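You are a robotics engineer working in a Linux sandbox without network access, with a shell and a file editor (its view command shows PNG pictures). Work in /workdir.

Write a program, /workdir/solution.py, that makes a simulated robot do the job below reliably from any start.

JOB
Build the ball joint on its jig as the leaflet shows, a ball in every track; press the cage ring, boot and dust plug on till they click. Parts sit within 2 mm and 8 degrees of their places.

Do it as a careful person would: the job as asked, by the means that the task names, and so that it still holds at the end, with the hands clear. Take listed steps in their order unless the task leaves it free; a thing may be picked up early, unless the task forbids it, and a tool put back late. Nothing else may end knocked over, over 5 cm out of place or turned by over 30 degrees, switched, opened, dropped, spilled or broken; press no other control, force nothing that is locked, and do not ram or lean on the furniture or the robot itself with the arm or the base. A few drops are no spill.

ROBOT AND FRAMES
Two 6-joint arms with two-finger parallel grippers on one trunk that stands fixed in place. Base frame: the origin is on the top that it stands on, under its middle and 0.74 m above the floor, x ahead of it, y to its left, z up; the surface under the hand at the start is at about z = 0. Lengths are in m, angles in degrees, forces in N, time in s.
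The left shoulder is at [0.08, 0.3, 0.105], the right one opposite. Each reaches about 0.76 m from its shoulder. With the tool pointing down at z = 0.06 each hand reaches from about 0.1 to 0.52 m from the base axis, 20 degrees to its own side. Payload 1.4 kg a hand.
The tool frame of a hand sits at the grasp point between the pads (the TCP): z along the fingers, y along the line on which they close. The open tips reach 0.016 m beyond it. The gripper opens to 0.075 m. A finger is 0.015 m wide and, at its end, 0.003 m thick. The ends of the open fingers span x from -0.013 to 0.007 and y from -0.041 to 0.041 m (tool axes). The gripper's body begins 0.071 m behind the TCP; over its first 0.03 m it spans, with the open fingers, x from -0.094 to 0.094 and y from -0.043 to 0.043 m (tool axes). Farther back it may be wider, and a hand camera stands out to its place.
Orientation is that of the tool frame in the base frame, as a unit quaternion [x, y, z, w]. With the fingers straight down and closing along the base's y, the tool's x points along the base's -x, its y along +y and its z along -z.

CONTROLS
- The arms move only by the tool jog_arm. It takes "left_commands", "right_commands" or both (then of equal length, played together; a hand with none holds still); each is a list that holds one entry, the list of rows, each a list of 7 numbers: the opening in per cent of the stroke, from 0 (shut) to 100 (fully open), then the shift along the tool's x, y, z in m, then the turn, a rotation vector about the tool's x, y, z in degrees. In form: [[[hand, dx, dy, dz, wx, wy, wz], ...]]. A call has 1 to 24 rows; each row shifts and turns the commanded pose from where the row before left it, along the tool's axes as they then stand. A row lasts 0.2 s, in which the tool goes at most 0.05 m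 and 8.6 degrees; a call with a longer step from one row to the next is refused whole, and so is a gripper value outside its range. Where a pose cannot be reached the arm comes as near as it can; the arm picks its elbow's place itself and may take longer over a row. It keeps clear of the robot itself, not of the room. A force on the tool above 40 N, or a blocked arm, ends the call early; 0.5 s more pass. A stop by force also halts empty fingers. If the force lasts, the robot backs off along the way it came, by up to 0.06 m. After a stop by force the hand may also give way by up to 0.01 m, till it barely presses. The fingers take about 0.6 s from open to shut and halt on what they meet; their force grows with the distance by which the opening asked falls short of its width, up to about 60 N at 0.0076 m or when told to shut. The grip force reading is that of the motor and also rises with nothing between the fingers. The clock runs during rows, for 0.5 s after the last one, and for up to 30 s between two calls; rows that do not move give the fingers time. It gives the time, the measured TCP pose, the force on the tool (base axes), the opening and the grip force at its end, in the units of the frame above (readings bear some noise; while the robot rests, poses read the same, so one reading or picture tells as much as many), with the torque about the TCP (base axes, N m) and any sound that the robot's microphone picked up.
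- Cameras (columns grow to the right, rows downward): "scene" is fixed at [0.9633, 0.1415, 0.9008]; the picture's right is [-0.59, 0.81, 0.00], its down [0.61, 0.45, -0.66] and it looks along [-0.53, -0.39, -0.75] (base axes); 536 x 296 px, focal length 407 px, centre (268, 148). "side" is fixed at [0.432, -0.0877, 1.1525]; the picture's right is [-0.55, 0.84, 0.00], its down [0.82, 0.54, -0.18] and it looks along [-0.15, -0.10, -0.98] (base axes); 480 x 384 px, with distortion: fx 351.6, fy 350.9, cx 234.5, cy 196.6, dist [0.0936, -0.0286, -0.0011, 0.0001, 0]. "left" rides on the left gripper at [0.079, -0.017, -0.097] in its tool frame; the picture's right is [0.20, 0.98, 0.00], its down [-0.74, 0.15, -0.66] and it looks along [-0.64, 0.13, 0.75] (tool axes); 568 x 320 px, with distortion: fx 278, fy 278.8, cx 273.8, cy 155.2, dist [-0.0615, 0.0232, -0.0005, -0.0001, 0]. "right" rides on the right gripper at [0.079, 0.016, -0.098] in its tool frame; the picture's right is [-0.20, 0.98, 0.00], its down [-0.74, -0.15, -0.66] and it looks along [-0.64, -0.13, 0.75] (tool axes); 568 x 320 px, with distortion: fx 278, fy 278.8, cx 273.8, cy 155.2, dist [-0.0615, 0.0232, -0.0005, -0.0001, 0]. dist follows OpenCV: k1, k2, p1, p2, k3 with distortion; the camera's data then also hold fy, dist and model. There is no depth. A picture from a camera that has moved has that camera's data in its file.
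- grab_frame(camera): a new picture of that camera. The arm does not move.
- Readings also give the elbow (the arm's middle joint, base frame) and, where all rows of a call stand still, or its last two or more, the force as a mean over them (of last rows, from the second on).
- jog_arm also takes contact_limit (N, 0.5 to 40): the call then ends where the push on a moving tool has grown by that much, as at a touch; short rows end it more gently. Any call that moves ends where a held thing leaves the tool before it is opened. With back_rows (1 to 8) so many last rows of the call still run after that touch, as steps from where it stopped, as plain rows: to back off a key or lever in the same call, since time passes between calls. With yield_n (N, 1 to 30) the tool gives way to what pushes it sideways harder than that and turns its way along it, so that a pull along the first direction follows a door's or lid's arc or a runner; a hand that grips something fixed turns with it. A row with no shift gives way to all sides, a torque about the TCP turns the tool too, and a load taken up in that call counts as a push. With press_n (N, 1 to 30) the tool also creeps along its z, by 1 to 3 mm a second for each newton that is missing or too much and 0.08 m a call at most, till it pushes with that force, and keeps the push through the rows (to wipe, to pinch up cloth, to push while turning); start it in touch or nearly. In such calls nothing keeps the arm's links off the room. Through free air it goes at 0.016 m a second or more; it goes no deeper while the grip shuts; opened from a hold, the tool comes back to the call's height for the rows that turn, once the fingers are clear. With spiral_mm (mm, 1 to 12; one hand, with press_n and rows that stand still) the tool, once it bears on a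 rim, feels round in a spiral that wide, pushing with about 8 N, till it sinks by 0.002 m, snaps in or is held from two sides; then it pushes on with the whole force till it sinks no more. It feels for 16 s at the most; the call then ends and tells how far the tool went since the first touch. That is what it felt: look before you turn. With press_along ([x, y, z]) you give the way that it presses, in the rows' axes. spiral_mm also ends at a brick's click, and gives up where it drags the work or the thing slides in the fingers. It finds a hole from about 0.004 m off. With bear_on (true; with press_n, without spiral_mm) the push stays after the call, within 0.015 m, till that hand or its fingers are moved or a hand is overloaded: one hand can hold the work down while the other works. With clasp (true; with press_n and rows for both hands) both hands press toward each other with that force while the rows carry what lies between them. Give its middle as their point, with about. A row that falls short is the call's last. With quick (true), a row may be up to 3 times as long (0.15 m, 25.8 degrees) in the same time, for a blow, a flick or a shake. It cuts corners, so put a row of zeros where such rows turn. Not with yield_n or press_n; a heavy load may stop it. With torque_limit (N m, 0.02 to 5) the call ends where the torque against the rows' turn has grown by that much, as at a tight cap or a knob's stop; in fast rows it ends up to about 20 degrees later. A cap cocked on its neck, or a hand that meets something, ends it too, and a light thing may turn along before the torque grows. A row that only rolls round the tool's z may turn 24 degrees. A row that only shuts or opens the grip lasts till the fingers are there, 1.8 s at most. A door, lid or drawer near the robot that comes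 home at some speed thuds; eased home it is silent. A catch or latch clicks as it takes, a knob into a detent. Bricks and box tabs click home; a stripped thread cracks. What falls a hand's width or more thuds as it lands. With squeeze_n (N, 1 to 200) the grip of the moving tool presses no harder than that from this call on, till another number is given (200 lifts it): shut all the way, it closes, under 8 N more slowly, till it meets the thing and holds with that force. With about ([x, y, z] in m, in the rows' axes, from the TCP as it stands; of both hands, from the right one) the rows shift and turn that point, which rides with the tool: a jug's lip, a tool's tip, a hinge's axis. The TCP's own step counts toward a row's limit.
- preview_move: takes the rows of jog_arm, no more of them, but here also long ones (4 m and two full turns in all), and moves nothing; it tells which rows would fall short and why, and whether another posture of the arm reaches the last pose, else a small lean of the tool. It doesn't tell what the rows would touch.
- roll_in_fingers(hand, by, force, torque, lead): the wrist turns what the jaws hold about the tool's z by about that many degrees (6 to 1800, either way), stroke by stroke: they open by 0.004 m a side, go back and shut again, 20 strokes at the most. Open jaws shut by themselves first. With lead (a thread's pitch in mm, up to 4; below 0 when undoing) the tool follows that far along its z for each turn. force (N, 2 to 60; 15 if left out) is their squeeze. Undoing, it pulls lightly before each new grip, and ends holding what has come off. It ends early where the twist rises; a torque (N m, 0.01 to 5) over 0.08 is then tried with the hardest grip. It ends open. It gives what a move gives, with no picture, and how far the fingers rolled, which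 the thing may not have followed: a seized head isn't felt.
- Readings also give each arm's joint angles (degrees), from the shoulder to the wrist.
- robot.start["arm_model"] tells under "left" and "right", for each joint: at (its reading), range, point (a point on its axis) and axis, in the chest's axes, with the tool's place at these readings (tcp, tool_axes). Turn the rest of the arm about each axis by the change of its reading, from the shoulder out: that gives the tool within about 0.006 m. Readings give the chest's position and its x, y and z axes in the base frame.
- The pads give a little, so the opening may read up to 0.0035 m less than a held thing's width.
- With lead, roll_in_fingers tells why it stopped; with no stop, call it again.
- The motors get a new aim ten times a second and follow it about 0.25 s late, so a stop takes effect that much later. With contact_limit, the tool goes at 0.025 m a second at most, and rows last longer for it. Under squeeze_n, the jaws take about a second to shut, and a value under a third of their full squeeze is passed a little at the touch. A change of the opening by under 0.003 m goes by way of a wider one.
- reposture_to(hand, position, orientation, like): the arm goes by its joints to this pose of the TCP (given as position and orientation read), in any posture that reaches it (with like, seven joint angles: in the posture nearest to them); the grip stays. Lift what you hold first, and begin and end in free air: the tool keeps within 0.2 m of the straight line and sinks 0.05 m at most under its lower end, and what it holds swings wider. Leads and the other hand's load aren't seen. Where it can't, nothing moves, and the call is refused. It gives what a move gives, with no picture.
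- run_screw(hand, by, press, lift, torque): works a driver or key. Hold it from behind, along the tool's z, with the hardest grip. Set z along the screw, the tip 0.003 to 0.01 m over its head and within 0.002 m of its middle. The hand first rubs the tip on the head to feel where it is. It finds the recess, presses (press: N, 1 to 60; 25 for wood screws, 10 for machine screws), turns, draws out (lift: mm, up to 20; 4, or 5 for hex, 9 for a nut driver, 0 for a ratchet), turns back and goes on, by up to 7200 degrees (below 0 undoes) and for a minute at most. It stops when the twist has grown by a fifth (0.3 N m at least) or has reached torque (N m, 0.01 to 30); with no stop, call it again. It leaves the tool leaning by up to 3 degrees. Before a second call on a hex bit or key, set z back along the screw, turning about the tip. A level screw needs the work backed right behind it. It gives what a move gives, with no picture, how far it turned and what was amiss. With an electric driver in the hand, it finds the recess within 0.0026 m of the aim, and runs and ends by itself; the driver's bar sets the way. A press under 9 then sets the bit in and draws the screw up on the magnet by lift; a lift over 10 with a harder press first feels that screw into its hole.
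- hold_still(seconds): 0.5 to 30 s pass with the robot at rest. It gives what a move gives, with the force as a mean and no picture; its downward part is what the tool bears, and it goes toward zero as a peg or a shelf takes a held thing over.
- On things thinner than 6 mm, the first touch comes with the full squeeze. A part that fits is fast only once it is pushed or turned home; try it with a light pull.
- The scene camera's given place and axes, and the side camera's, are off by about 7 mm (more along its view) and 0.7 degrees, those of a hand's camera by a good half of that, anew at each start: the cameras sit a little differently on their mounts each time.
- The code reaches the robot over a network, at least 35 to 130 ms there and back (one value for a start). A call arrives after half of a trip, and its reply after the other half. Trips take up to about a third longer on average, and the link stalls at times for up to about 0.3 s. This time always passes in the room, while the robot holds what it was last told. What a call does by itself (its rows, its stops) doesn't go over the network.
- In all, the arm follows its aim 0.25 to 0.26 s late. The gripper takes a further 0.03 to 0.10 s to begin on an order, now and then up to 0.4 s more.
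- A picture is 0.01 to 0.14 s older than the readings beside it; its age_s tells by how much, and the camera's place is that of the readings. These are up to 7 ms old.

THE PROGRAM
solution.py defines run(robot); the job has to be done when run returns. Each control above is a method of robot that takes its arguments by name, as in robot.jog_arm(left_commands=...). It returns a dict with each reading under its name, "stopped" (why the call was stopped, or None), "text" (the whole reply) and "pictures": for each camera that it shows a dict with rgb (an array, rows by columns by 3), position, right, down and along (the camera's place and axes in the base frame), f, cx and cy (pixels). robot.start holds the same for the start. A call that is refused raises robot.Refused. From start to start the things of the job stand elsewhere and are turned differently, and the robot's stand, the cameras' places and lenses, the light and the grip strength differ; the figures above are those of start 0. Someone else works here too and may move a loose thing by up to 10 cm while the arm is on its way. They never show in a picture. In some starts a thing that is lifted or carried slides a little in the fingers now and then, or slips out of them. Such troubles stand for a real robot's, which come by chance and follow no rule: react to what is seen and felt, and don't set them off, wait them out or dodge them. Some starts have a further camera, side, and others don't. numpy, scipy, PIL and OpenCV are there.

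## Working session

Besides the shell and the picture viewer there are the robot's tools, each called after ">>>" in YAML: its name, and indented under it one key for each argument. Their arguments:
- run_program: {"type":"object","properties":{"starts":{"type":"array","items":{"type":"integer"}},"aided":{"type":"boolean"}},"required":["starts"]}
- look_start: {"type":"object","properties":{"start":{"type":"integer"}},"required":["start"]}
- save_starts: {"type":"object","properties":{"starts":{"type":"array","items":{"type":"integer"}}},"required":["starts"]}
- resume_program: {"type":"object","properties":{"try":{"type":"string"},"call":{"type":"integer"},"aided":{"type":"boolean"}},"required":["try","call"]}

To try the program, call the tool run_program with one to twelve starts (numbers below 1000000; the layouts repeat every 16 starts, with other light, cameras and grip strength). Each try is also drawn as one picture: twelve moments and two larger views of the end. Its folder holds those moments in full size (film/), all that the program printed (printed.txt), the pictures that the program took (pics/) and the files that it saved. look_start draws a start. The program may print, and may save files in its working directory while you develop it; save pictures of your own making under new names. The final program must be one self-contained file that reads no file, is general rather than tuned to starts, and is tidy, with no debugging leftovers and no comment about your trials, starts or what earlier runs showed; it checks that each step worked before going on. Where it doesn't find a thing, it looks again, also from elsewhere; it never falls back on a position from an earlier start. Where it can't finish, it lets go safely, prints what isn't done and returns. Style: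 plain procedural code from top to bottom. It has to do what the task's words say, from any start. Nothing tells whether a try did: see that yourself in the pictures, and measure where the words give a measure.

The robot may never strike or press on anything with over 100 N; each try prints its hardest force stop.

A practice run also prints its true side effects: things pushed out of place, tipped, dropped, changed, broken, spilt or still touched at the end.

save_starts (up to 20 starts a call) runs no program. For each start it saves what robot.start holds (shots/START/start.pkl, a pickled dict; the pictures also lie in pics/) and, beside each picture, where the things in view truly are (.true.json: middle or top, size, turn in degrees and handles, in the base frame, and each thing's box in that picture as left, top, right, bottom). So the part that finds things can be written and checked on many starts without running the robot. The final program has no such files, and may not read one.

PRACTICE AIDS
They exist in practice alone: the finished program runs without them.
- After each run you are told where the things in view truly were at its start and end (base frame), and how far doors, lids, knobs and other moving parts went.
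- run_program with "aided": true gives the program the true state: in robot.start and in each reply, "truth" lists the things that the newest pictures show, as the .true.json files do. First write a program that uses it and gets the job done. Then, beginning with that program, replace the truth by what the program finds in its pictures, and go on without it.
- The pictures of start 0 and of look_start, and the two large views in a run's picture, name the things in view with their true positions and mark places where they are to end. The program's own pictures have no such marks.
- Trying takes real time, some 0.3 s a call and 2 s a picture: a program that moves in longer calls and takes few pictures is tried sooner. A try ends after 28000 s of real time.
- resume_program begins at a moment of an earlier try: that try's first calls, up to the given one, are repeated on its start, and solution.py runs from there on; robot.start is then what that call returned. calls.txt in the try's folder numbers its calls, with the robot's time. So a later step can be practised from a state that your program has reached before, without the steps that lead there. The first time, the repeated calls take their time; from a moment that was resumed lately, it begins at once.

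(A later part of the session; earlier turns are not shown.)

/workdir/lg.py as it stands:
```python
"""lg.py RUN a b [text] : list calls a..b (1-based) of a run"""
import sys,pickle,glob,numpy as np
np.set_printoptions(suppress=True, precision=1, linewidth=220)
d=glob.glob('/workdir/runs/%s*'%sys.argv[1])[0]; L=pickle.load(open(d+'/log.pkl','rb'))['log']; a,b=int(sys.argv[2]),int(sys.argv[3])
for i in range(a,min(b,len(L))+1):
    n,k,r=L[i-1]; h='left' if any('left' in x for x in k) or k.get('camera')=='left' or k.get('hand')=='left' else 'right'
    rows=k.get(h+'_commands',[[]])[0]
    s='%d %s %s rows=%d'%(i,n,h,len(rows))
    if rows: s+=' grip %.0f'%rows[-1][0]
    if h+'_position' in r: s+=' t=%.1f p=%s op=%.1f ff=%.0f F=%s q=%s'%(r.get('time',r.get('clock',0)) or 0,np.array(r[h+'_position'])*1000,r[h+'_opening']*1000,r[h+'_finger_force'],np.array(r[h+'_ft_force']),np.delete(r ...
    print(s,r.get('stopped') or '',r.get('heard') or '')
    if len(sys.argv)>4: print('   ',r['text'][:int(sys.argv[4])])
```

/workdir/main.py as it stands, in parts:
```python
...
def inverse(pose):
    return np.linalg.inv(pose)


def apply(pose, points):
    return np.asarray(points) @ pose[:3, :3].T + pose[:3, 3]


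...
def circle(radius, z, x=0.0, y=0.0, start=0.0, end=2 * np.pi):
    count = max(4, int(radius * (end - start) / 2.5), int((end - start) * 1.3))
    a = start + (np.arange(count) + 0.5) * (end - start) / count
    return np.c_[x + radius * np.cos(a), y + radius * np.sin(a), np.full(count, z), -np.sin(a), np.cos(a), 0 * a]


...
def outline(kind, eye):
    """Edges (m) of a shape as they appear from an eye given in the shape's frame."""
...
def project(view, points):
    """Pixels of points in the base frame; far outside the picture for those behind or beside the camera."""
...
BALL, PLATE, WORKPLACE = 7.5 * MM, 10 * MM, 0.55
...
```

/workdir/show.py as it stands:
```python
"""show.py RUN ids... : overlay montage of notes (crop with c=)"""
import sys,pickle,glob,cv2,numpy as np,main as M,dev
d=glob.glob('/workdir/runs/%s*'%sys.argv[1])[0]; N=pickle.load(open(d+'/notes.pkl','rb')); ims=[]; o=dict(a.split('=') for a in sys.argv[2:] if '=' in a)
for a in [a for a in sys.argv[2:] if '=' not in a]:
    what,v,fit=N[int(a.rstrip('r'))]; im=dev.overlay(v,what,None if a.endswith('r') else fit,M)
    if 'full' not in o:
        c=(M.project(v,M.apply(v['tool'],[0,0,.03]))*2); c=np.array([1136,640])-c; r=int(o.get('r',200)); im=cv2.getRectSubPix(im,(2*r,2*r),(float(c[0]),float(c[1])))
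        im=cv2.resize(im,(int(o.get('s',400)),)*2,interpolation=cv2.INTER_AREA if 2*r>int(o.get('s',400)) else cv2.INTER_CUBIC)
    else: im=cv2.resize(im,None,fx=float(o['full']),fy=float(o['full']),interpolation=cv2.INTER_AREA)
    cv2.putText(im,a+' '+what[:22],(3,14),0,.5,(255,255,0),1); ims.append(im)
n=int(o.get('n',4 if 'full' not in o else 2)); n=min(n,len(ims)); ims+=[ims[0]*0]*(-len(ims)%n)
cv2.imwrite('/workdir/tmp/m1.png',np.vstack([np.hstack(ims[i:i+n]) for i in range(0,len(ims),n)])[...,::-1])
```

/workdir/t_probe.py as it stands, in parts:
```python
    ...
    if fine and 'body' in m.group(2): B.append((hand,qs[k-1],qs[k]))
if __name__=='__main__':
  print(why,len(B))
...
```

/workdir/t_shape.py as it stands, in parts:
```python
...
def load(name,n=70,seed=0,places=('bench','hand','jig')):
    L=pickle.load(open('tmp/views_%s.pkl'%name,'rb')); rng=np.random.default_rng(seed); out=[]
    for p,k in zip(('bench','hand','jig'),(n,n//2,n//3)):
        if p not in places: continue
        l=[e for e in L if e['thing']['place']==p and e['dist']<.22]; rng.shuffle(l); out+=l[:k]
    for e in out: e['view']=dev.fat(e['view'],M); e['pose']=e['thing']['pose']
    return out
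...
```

View /workdir/runs/021_start31/film.png

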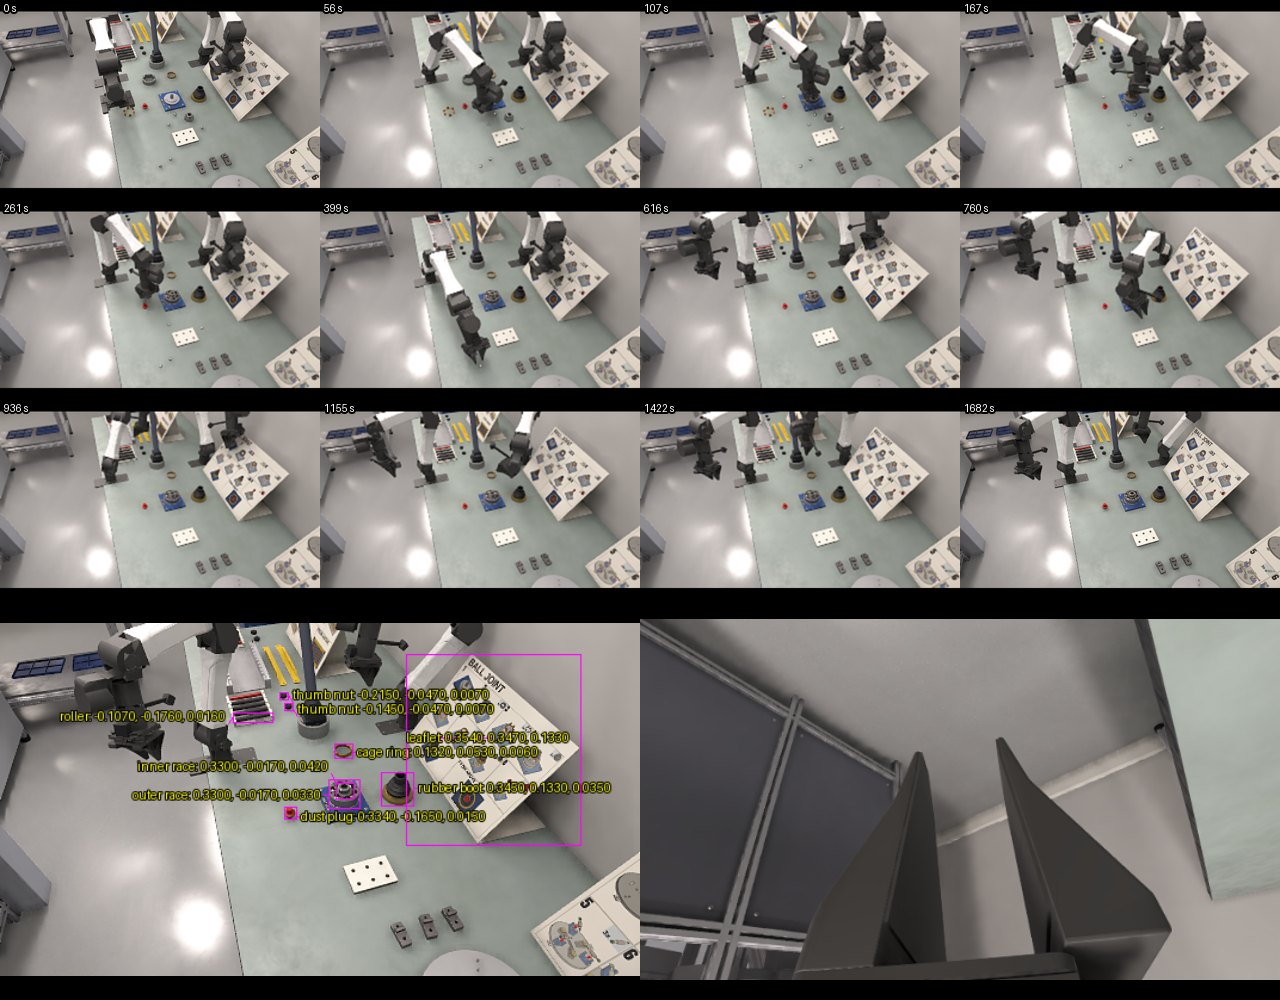

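```bash
cd /workdir && python3 lg.py 021_start31 6 23 | cut -c1-200; python3 show.py 021_start31 0 1 2 22 24 26 full=0.6 n=3
```

```text
6 grab_frame right rows=0  
7 jog_arm right rows=4 grip 39 t=328.4 p=[539.8  40.4  28.6] op=29.2 ff=0 F=[-7.7 -5.   0. ] q=[35.9 55.9 48.  42.2 93.7  6. ]  
8 grab_frame right rows=0  
9 jog_arm right rows=2 grip 39 t=329.7 p=[537.4  44.9  19.3] op=29.2 ff=0 F=[-7.2 -6.8 -1.5] q=[36.4 57.4 47.  42.5 93.6  5.9]  
10 jog_arm right rows=2 grip 39 t=330.7 p=[540.2  48.   20.6] op=29.2 ff=0 F=[9.5 7.  1.6] q=[36.6 56.9 48.2 40.5 93.9  6.2]  
11 jog_arm right rows=3 grip 39 t=331.9 p=[540.6  49.   13.1] op=29.2 ff=0 F=[-4.7 -3.8  1.1] q=[36.7 56.8 50.1 38.2 94.3  6.3]  
12 jog_arm right rows=2 grip 39 t=332.9 p=[540.7  49.5   6.1] op=28.9 ff=0 F=[-0.1 -0.8  2.7] q=[36.8 57.1 51.2 36.9 94.3  6.3]  
13 jog_arm right rows=2 grip 39 t=333.9 p=[541.5  50.4   5.8] op=28.9 ff=0 F=[3.5 1.1 5.3] q=[36.8 56.9 51.9 36.  94.3  6.3]  
14 jog_arm right rows=5 grip 39 t=335.4 p=[541.4  51.   11.9] op=29.2 ff=0 F=[-0.6 -1.  -1.8] q=[36.9 57.2 49.9 37.9 94.5  6.6]  
15 jog_arm right rows=3 grip 39 t=336.6 p=[542.1  44.9   6.7] op=29.2 ff=0 F=[ 2.8  3.1 -2.7] q=[36.2 56.5 52.2 36.5 93.7  6. ]  
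16 grab_frame right rows=0  
17 jog_arm right rows=1 grip 39 t=337.7 p=[541.4  42.9   6.7] op=29.2 ff=0 F=[6.1 5.8 0.8] q=[36.1 55.8 53.7 35.6 93.7  5.8]  
18 jog_arm right rows=1 grip 39 t=338.6 p=[540.1  39.    8.3] op=29.2 ff=0 F=[ 7.   6.2 -1.2] q=[35.9 55.6 53.3 37.  94.2  6.3]  
19 jog_arm right rows=2 grip 39 t=339.5 p=[535.9  40.7   7. ] op=29.2 ff=0 F=[-2.4 -3.  -2.1] q=[36.4 55.5 53.5 37.4 94.5  6.3]  
20 jog_arm right rows=2 grip 39 t=340.5 p=[533.8  42.9   6.9] op=28.9 ff=0 F=[4.2 3.1 1.5] q=[36.5 55.4 53.7 37.3 93.8  6. ]  
21 jog_arm right rows=1 grip 0 t=341.5 p=[532.7  45.2   6.8] op=0.0 ff=45 F=[5.2 3.5 0.6] q=[36.7 55.4 53.8 37.1 93.4  6. ]  
22 jog_arm right rows=1 grip 39 t=342.5 p=[533.6  44.    7. ] op=28.9 ff=0 F=[1.4 0.1 1.3] q=[36.6 55.5 53.6 37.3 93.7  5.9]  
23 jog_arm right rows=3 grip 39 t=343.6 p=[533.6  44.    7. ] op=28.9 ff=0 F=[2.3 1.1 0.9] q=[36.6 55.5 53.6 37.3 93.7  5.9]  
```

View /workdir/tmp/m1.png

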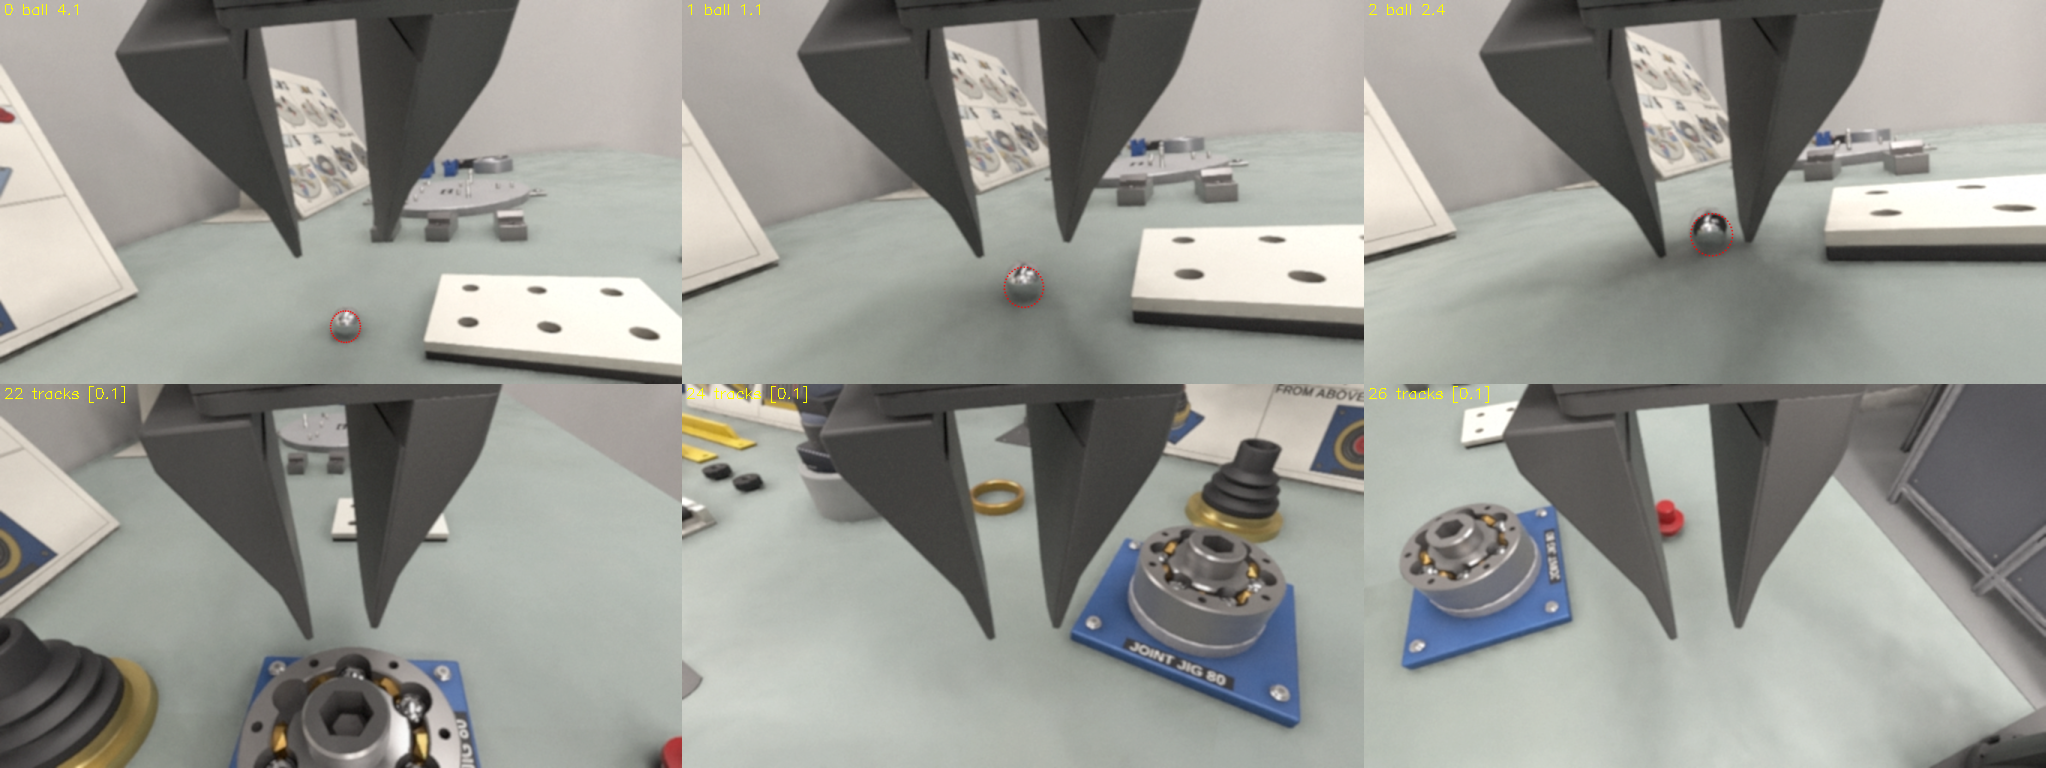

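```bash
cd /workdir && cat show.py | head -40; python3 show.py 021_start31 0 1 2 3 4 5 13 14 15 r=30 s=360 n=3
```

```text
"""show.py RUN ids... : overlay montage of notes (crop with c=)"""
import sys,pickle,glob,cv2,numpy as np,main as M,dev
d=glob.glob('/workdir/runs/%s*'%sys.argv[1])[0]; N=pickle.load(open(d+'/notes.pkl','rb')); ims=[]; o=dict(a.split('=') for a in sys.argv[2:] if '=' in a)
for a in [a for a in sys.argv[2:] if '=' not in a]:
    what,v,fit=N[int(a.rstrip('r'))]; im=dev.overlay(v,what,None if a.endswith('r') else fit,M)
    if 'full' not in o:
        c=(M.project(v,M.apply(v['tool'],[0,0,.03]))*2); c=np.array([1136,640])-c; r=int(o.get('r',200)); im=cv2.getRectSubPix(im,(2*r,2*r),(float(c[0]),float(c[1])))
        im=cv2.resize(im,(int(o.get('s',400)),)*2,interpolation=cv2.INTER_AREA if 2*r>int(o.get('s',400)) else cv2.INTER_CUBIC)
    else: im=cv2.resize(im,None,fx=float(o['full']),fy=float(o['full']),interpolation=cv2.INTER_AREA)
    cv2.putText(im,a+' '+what[:22],(3,14),0,.5,(255,255,0),1); ims.append(im)
n=int(o.get('n',4 if 'full' not in o else 2)); n=min(n,len(ims)); ims+=[ims[0]*0]*(-len(ims)%n)
cv2.imwrite('/workdir/tmp/m1.png',np.vstack([np.hstack(ims[i:i+n]) for i in range(0,len(ims),n)])[...,::-1])
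```

View /workdir/tmp/m1.png

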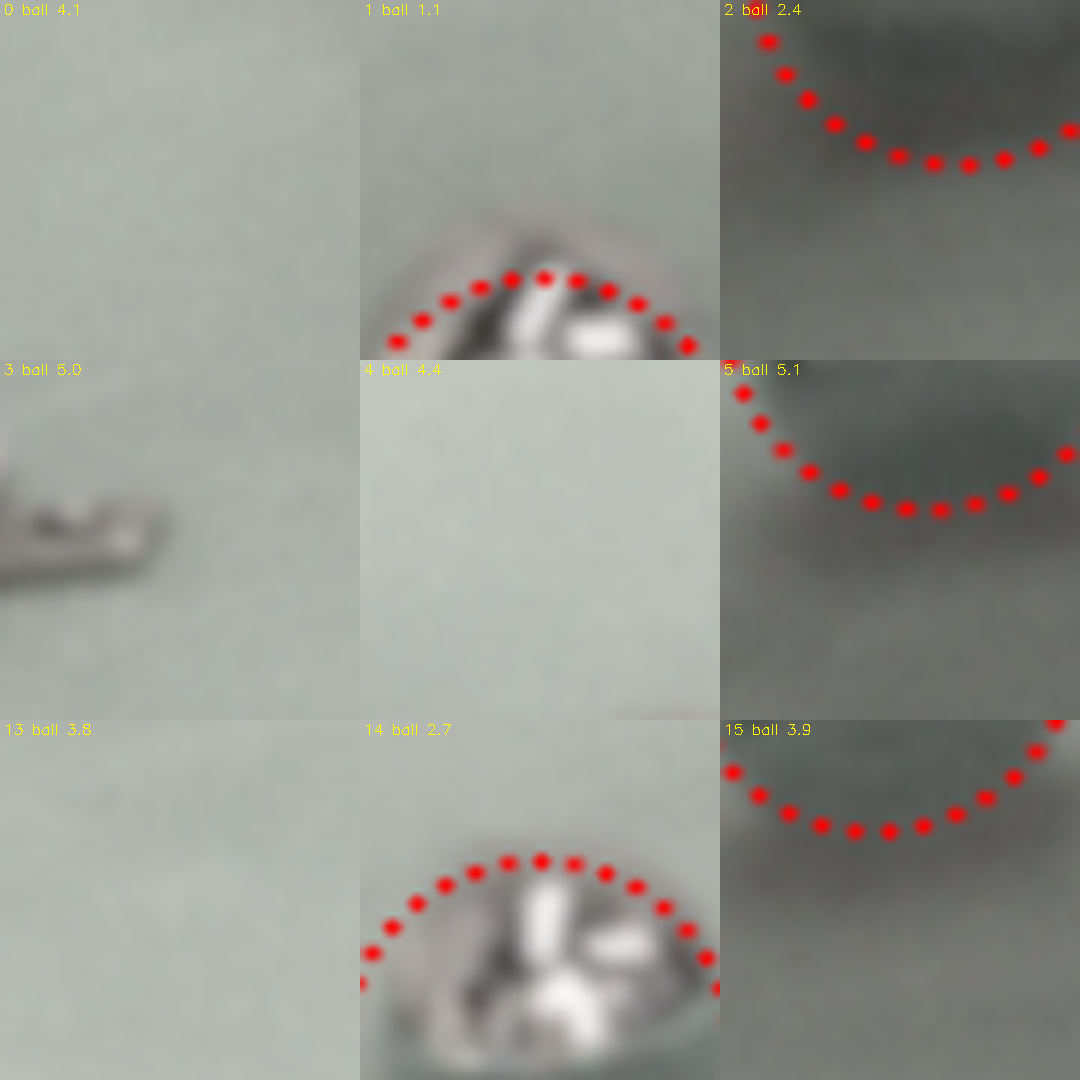

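```bash
cd /workdir && cat > showb.py <<'EOF'
"""showb.py RUN:id ... crops round ball fits"""
import sys,pickle,glob,cv2,numpy as np,main as M,dev
from main import *
def crop(v,poses,label,Z=5,R=28):
    c=project(v,apply(poses[0],[0,0,BALL])); im=cv2.getRectSubPix(v['rgb'],(2*R+1,2*R+1),(float(c[0]),float(c[1])))
    im=np.clip((im-im.mean())*1.6+128,0,255).astype(np.uint8)
    im=cv2.resize(im,None,fx=Z,fy=Z,interpolation=cv2.INTER_CUBIC)
    for pose,col in zip(poses,((255,0,0),(0,255,0),(0,0,255))):
        e=outline('ball',apply(inverse(pose),v['camera'][:3,3]))
        for p in project(v,apply(pose,e[::2,:3])): cv2.circle(im,tuple(int(x) for x in np.round((p-c+R+.5)*Z-.5)),1,col,-1)
    im=im[::-1,::-1].copy(); cv2.putText(im,label,(3,12),0,.4,(255,255,0),1); return im
def save(ims,n=6):
    ims=ims+[ims[0]*0]*(-len(ims)%n); cv2.imwrite('/workdir/tmp/m1.png',np.vstack([np.hstack(ims[i:i+n]) for i in range(0,len(ims),n)])[...,::-1])
if __name__=='__main__':
    ims=[]
    for a in sys.argv[1:]:
        r,ids=a.split(':'); N=pickle.load(open(glob.glob('/workdir/runs/%s*'%r)[0]+'/notes.pkl','rb'))
        for i in ids.split(','):
            w,v,f=N[int(i)]; ims.append(crop(v,[f['pose']],'%s %s %.2f'%(i,w,f['score'])))
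    save(ims)
EOF
grep -h "^[0-9]* #[0-9]* ball [0-9-]" runs/020_start23/out.txt | awk '{print $2}' | tr -d '#' | head -9 | tr '\n' ',' | sed 's/,$//' > tmp/ids; python3 showb.py 021_start31:0,1,2,3,4,5,13,14,15 020_start23:$(cat tmp/ids)
```

```text
(no output)
```

View /workdir/tmp/m1.png

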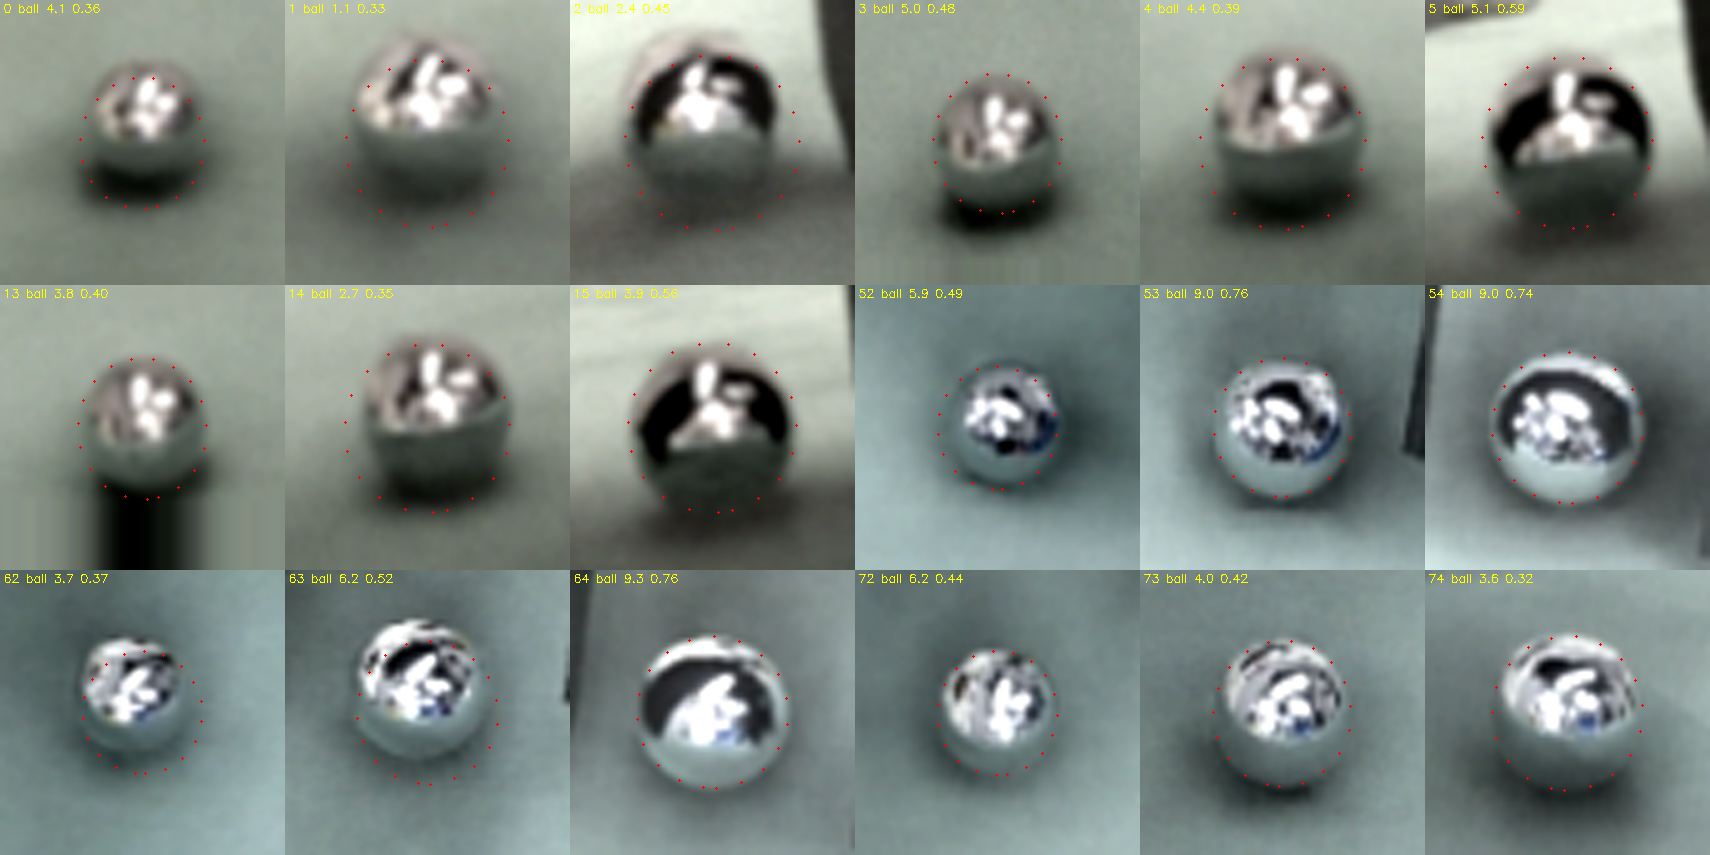

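```bash
cd /workdir; python3 -c "
import json,glob
for f in sorted(glob.glob('shots/5/pics/*left*.true.json'))[:1]:
    d=json.load(open(f)); d=d if isinstance(d,list) else d.get('things',d)
    print([t for t in d if t['name']=='steel ball'][:2])
"
cat dev.py | head -50; cat > t_fine0.py <<'EOF'
import pickle,glob,numpy as np,main as M,dev
from main import *
out=[]
for d in sorted(glob.glob('runs/01[789]_*')+glob.glob('runs/02[01]_*')):
    N=pickle.load(open(d+'/notes.pkl','rb'))
    for i,(w,v,f) in enumerate(N):
        if w.startswith('ball ') and not w.startswith('ball cage') and f is not None:
            if not out: print([t for t in v['truth'] if t['name']=='steel ball'][:1], v.keys())
            out.append((d.split('/')[-1],i,w,v,f))
print(len(out)); pickle.dump(out,open('tmp/fine0.pkl','wb'))
EOF
python3 t_fine0.py
```

```text
[{'name': 'steel ball', 'centre': [0.371, 0.116, 0.008], 'size': [0.015, 0.015, 0.015], 'yaw': 30.0, 'tilt': 0, 'foot_top_z': [0.0, 0.015], 'box': [-20, -12, 10, -1]}, {'name': 'steel ball', 'centre': [0.387, 0.231, 0.008], 'size': [0.015, 0.015, 0.015], 'yaw': 133.0, 'tilt': 0, 'foot_top_z': [0.0, 0.015], 'box': [166, 22, 187, 44]}]
"""Development helpers: logging proxy and truth access."""
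import pickle, time, sys, zlib, numpy as np
np.set_printoptions(suppress=True, precision=2, linewidth=220)
class Proxy:
    def __init__(s, robot):
        s.robot, s.start, s.Refused, s.log, s.truth = robot, robot.start, robot.Refused, [], robot.start.get('truth')
    def __getattr__(s, name):
        f = getattr(s.robot, name)
        def call(**kw):
            r = f(**kw)
            s.log.append((name, kw, {k: v for k, v in r.items() if k != 'arm_model'}))
            if r.get('truth') is not None: s.truth = r['truth']
            return r
        return call
    def save(s, name='log.pkl', extra=None):
        pickle.dump(dict(start=s.start, log=s.log, extra=extra), open(name, 'wb'))
def overlay(view, what, fit, M):
    import cv2
    im = view['rgb'].copy(); k = 2
    im = cv2.resize((255 * (im / 255.) ** .8).astype('uint8'), None, fx=k, fy=k, interpolation=cv2.INTER_CUBIC)
    if fit is not None and 'edges' in fit:
        for q in (M.project(view, M.apply(fit['pose'], fit['edges'][:, :3])) + .5) * k - .5:
            cv2.circle(im, (int(q[0] * 8), int(q[1] * 8)), 6, (255, 0, 0), -1, cv2.LINE_AA, 3)
    return im[::-1, ::-1].copy()
def slim(view):
    return {k: v for k, v in view.items() if k not in ('tones', 'energy', 'grain')}
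def fat(v, M):
    w = M.make_view(dict(rgb=v['rgb'], f=v['lens'][0, 0], fy=v['lens'][1, 1], cx=v['lens'][0, 2], cy=v['lens'][1, 2], dist=v['distortion']), v['camera'])
    w.update(v); return w
[{'name': 'steel ball', 'centre': [0.268, -0.021, 0.018], 'size': [0.015, 0.015, 0.015], 'yaw': -158.0, 'tilt': 0, 'foot_top_z': [0.01, 0.025]}] dict_keys(['rgb', 'camera', 'lens', 'distortion', 'fingers', 'hand', 'opening', 'joints', 'tool', 'truth', 'jig', 'things', 'call', 'bench'])
570
```

```bash
cd /workdir && ls && cat build.sh && wc -l src/*.py && cat tmp/sol_dev.py
```

```text
__pycache__
build.sh
dev.py
dev2.py
ed.py
ex_lib.py
ex_vis.py
final.py
fit_arm.py
fit_fing.py
fit_fing0.py
fit_jig.py
fit_jig2.py
fit_parts.py
kin0.py
lg.py
lint.py
main.py
montage.py
pics
runs
shots
show.py
showb.py
sm.py
solution.py
src
start0
t_ball0.py
t_ball1.py
t_ball2.py
t_ball3.py
t_ball4.py
t_ball5.py
t_ball6.py
t_bare.py
t_blue.py
t_bundle0.py
t_bundle0b.py
t_bundle1.py
t_bundle2.py
t_calib.py
t_chart.py
t_collect.py
t_data.py
t_fine0.py
t_gauge.py
t_gauge2.py
t_grip.py
t_lay2.py
t_layout.py
t_parts.py
t_parts2.py
t_plan.py
t_pocket0.py
t_pocket1.py
t_pocket2.py
t_pocket3.py
t_probe.py
t_probe2.py
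t_rec.py
t_shape.py
t_shape_boot.py
t_shape_inner.py
t_shape_rest.py
t_slide.py
t_stiff.py
t_views.py
tmp
#!/bin/bash
cd /workdir; cat src/p[0-9]*.py | sed -e :a -e '/^\n*$/{$d;N;ba' -e '}' > main.py; python3 -c "import ast;ast.parse(open('/workdir/main.py').read())"
   102 src/p01_head.py
    82 src/p02_kin.py
   161 src/p03_shapes.py
   247 src/p04_vision.py
   128 src/p05_calib.py
   158 src/p06_motion.py
   170 src/p07_plan.py
   214 src/p08_jig.py
   291 src/p09_survey.py
   149 src/p10_grasp.py
   237 src/p11_take.py
   245 src/p12_place.py
    92 src/p13_job.py
  2276 total
import sys; sys.path.insert(0,'/workdir')
from main import *
import dev2
def body(job):
    prepare(job); print('missing',missing(job))
    while still_to_fit(job):
        kind=still_to_fit(job)[0]; job['snap'](kind); fit_part(job,kind)
    job['snap']('end'); stand_clear(job); print('DONE'); print('DONE',file=sys.__stdout__)
def run(robot): dev2.wrap_run(robot,body)
```

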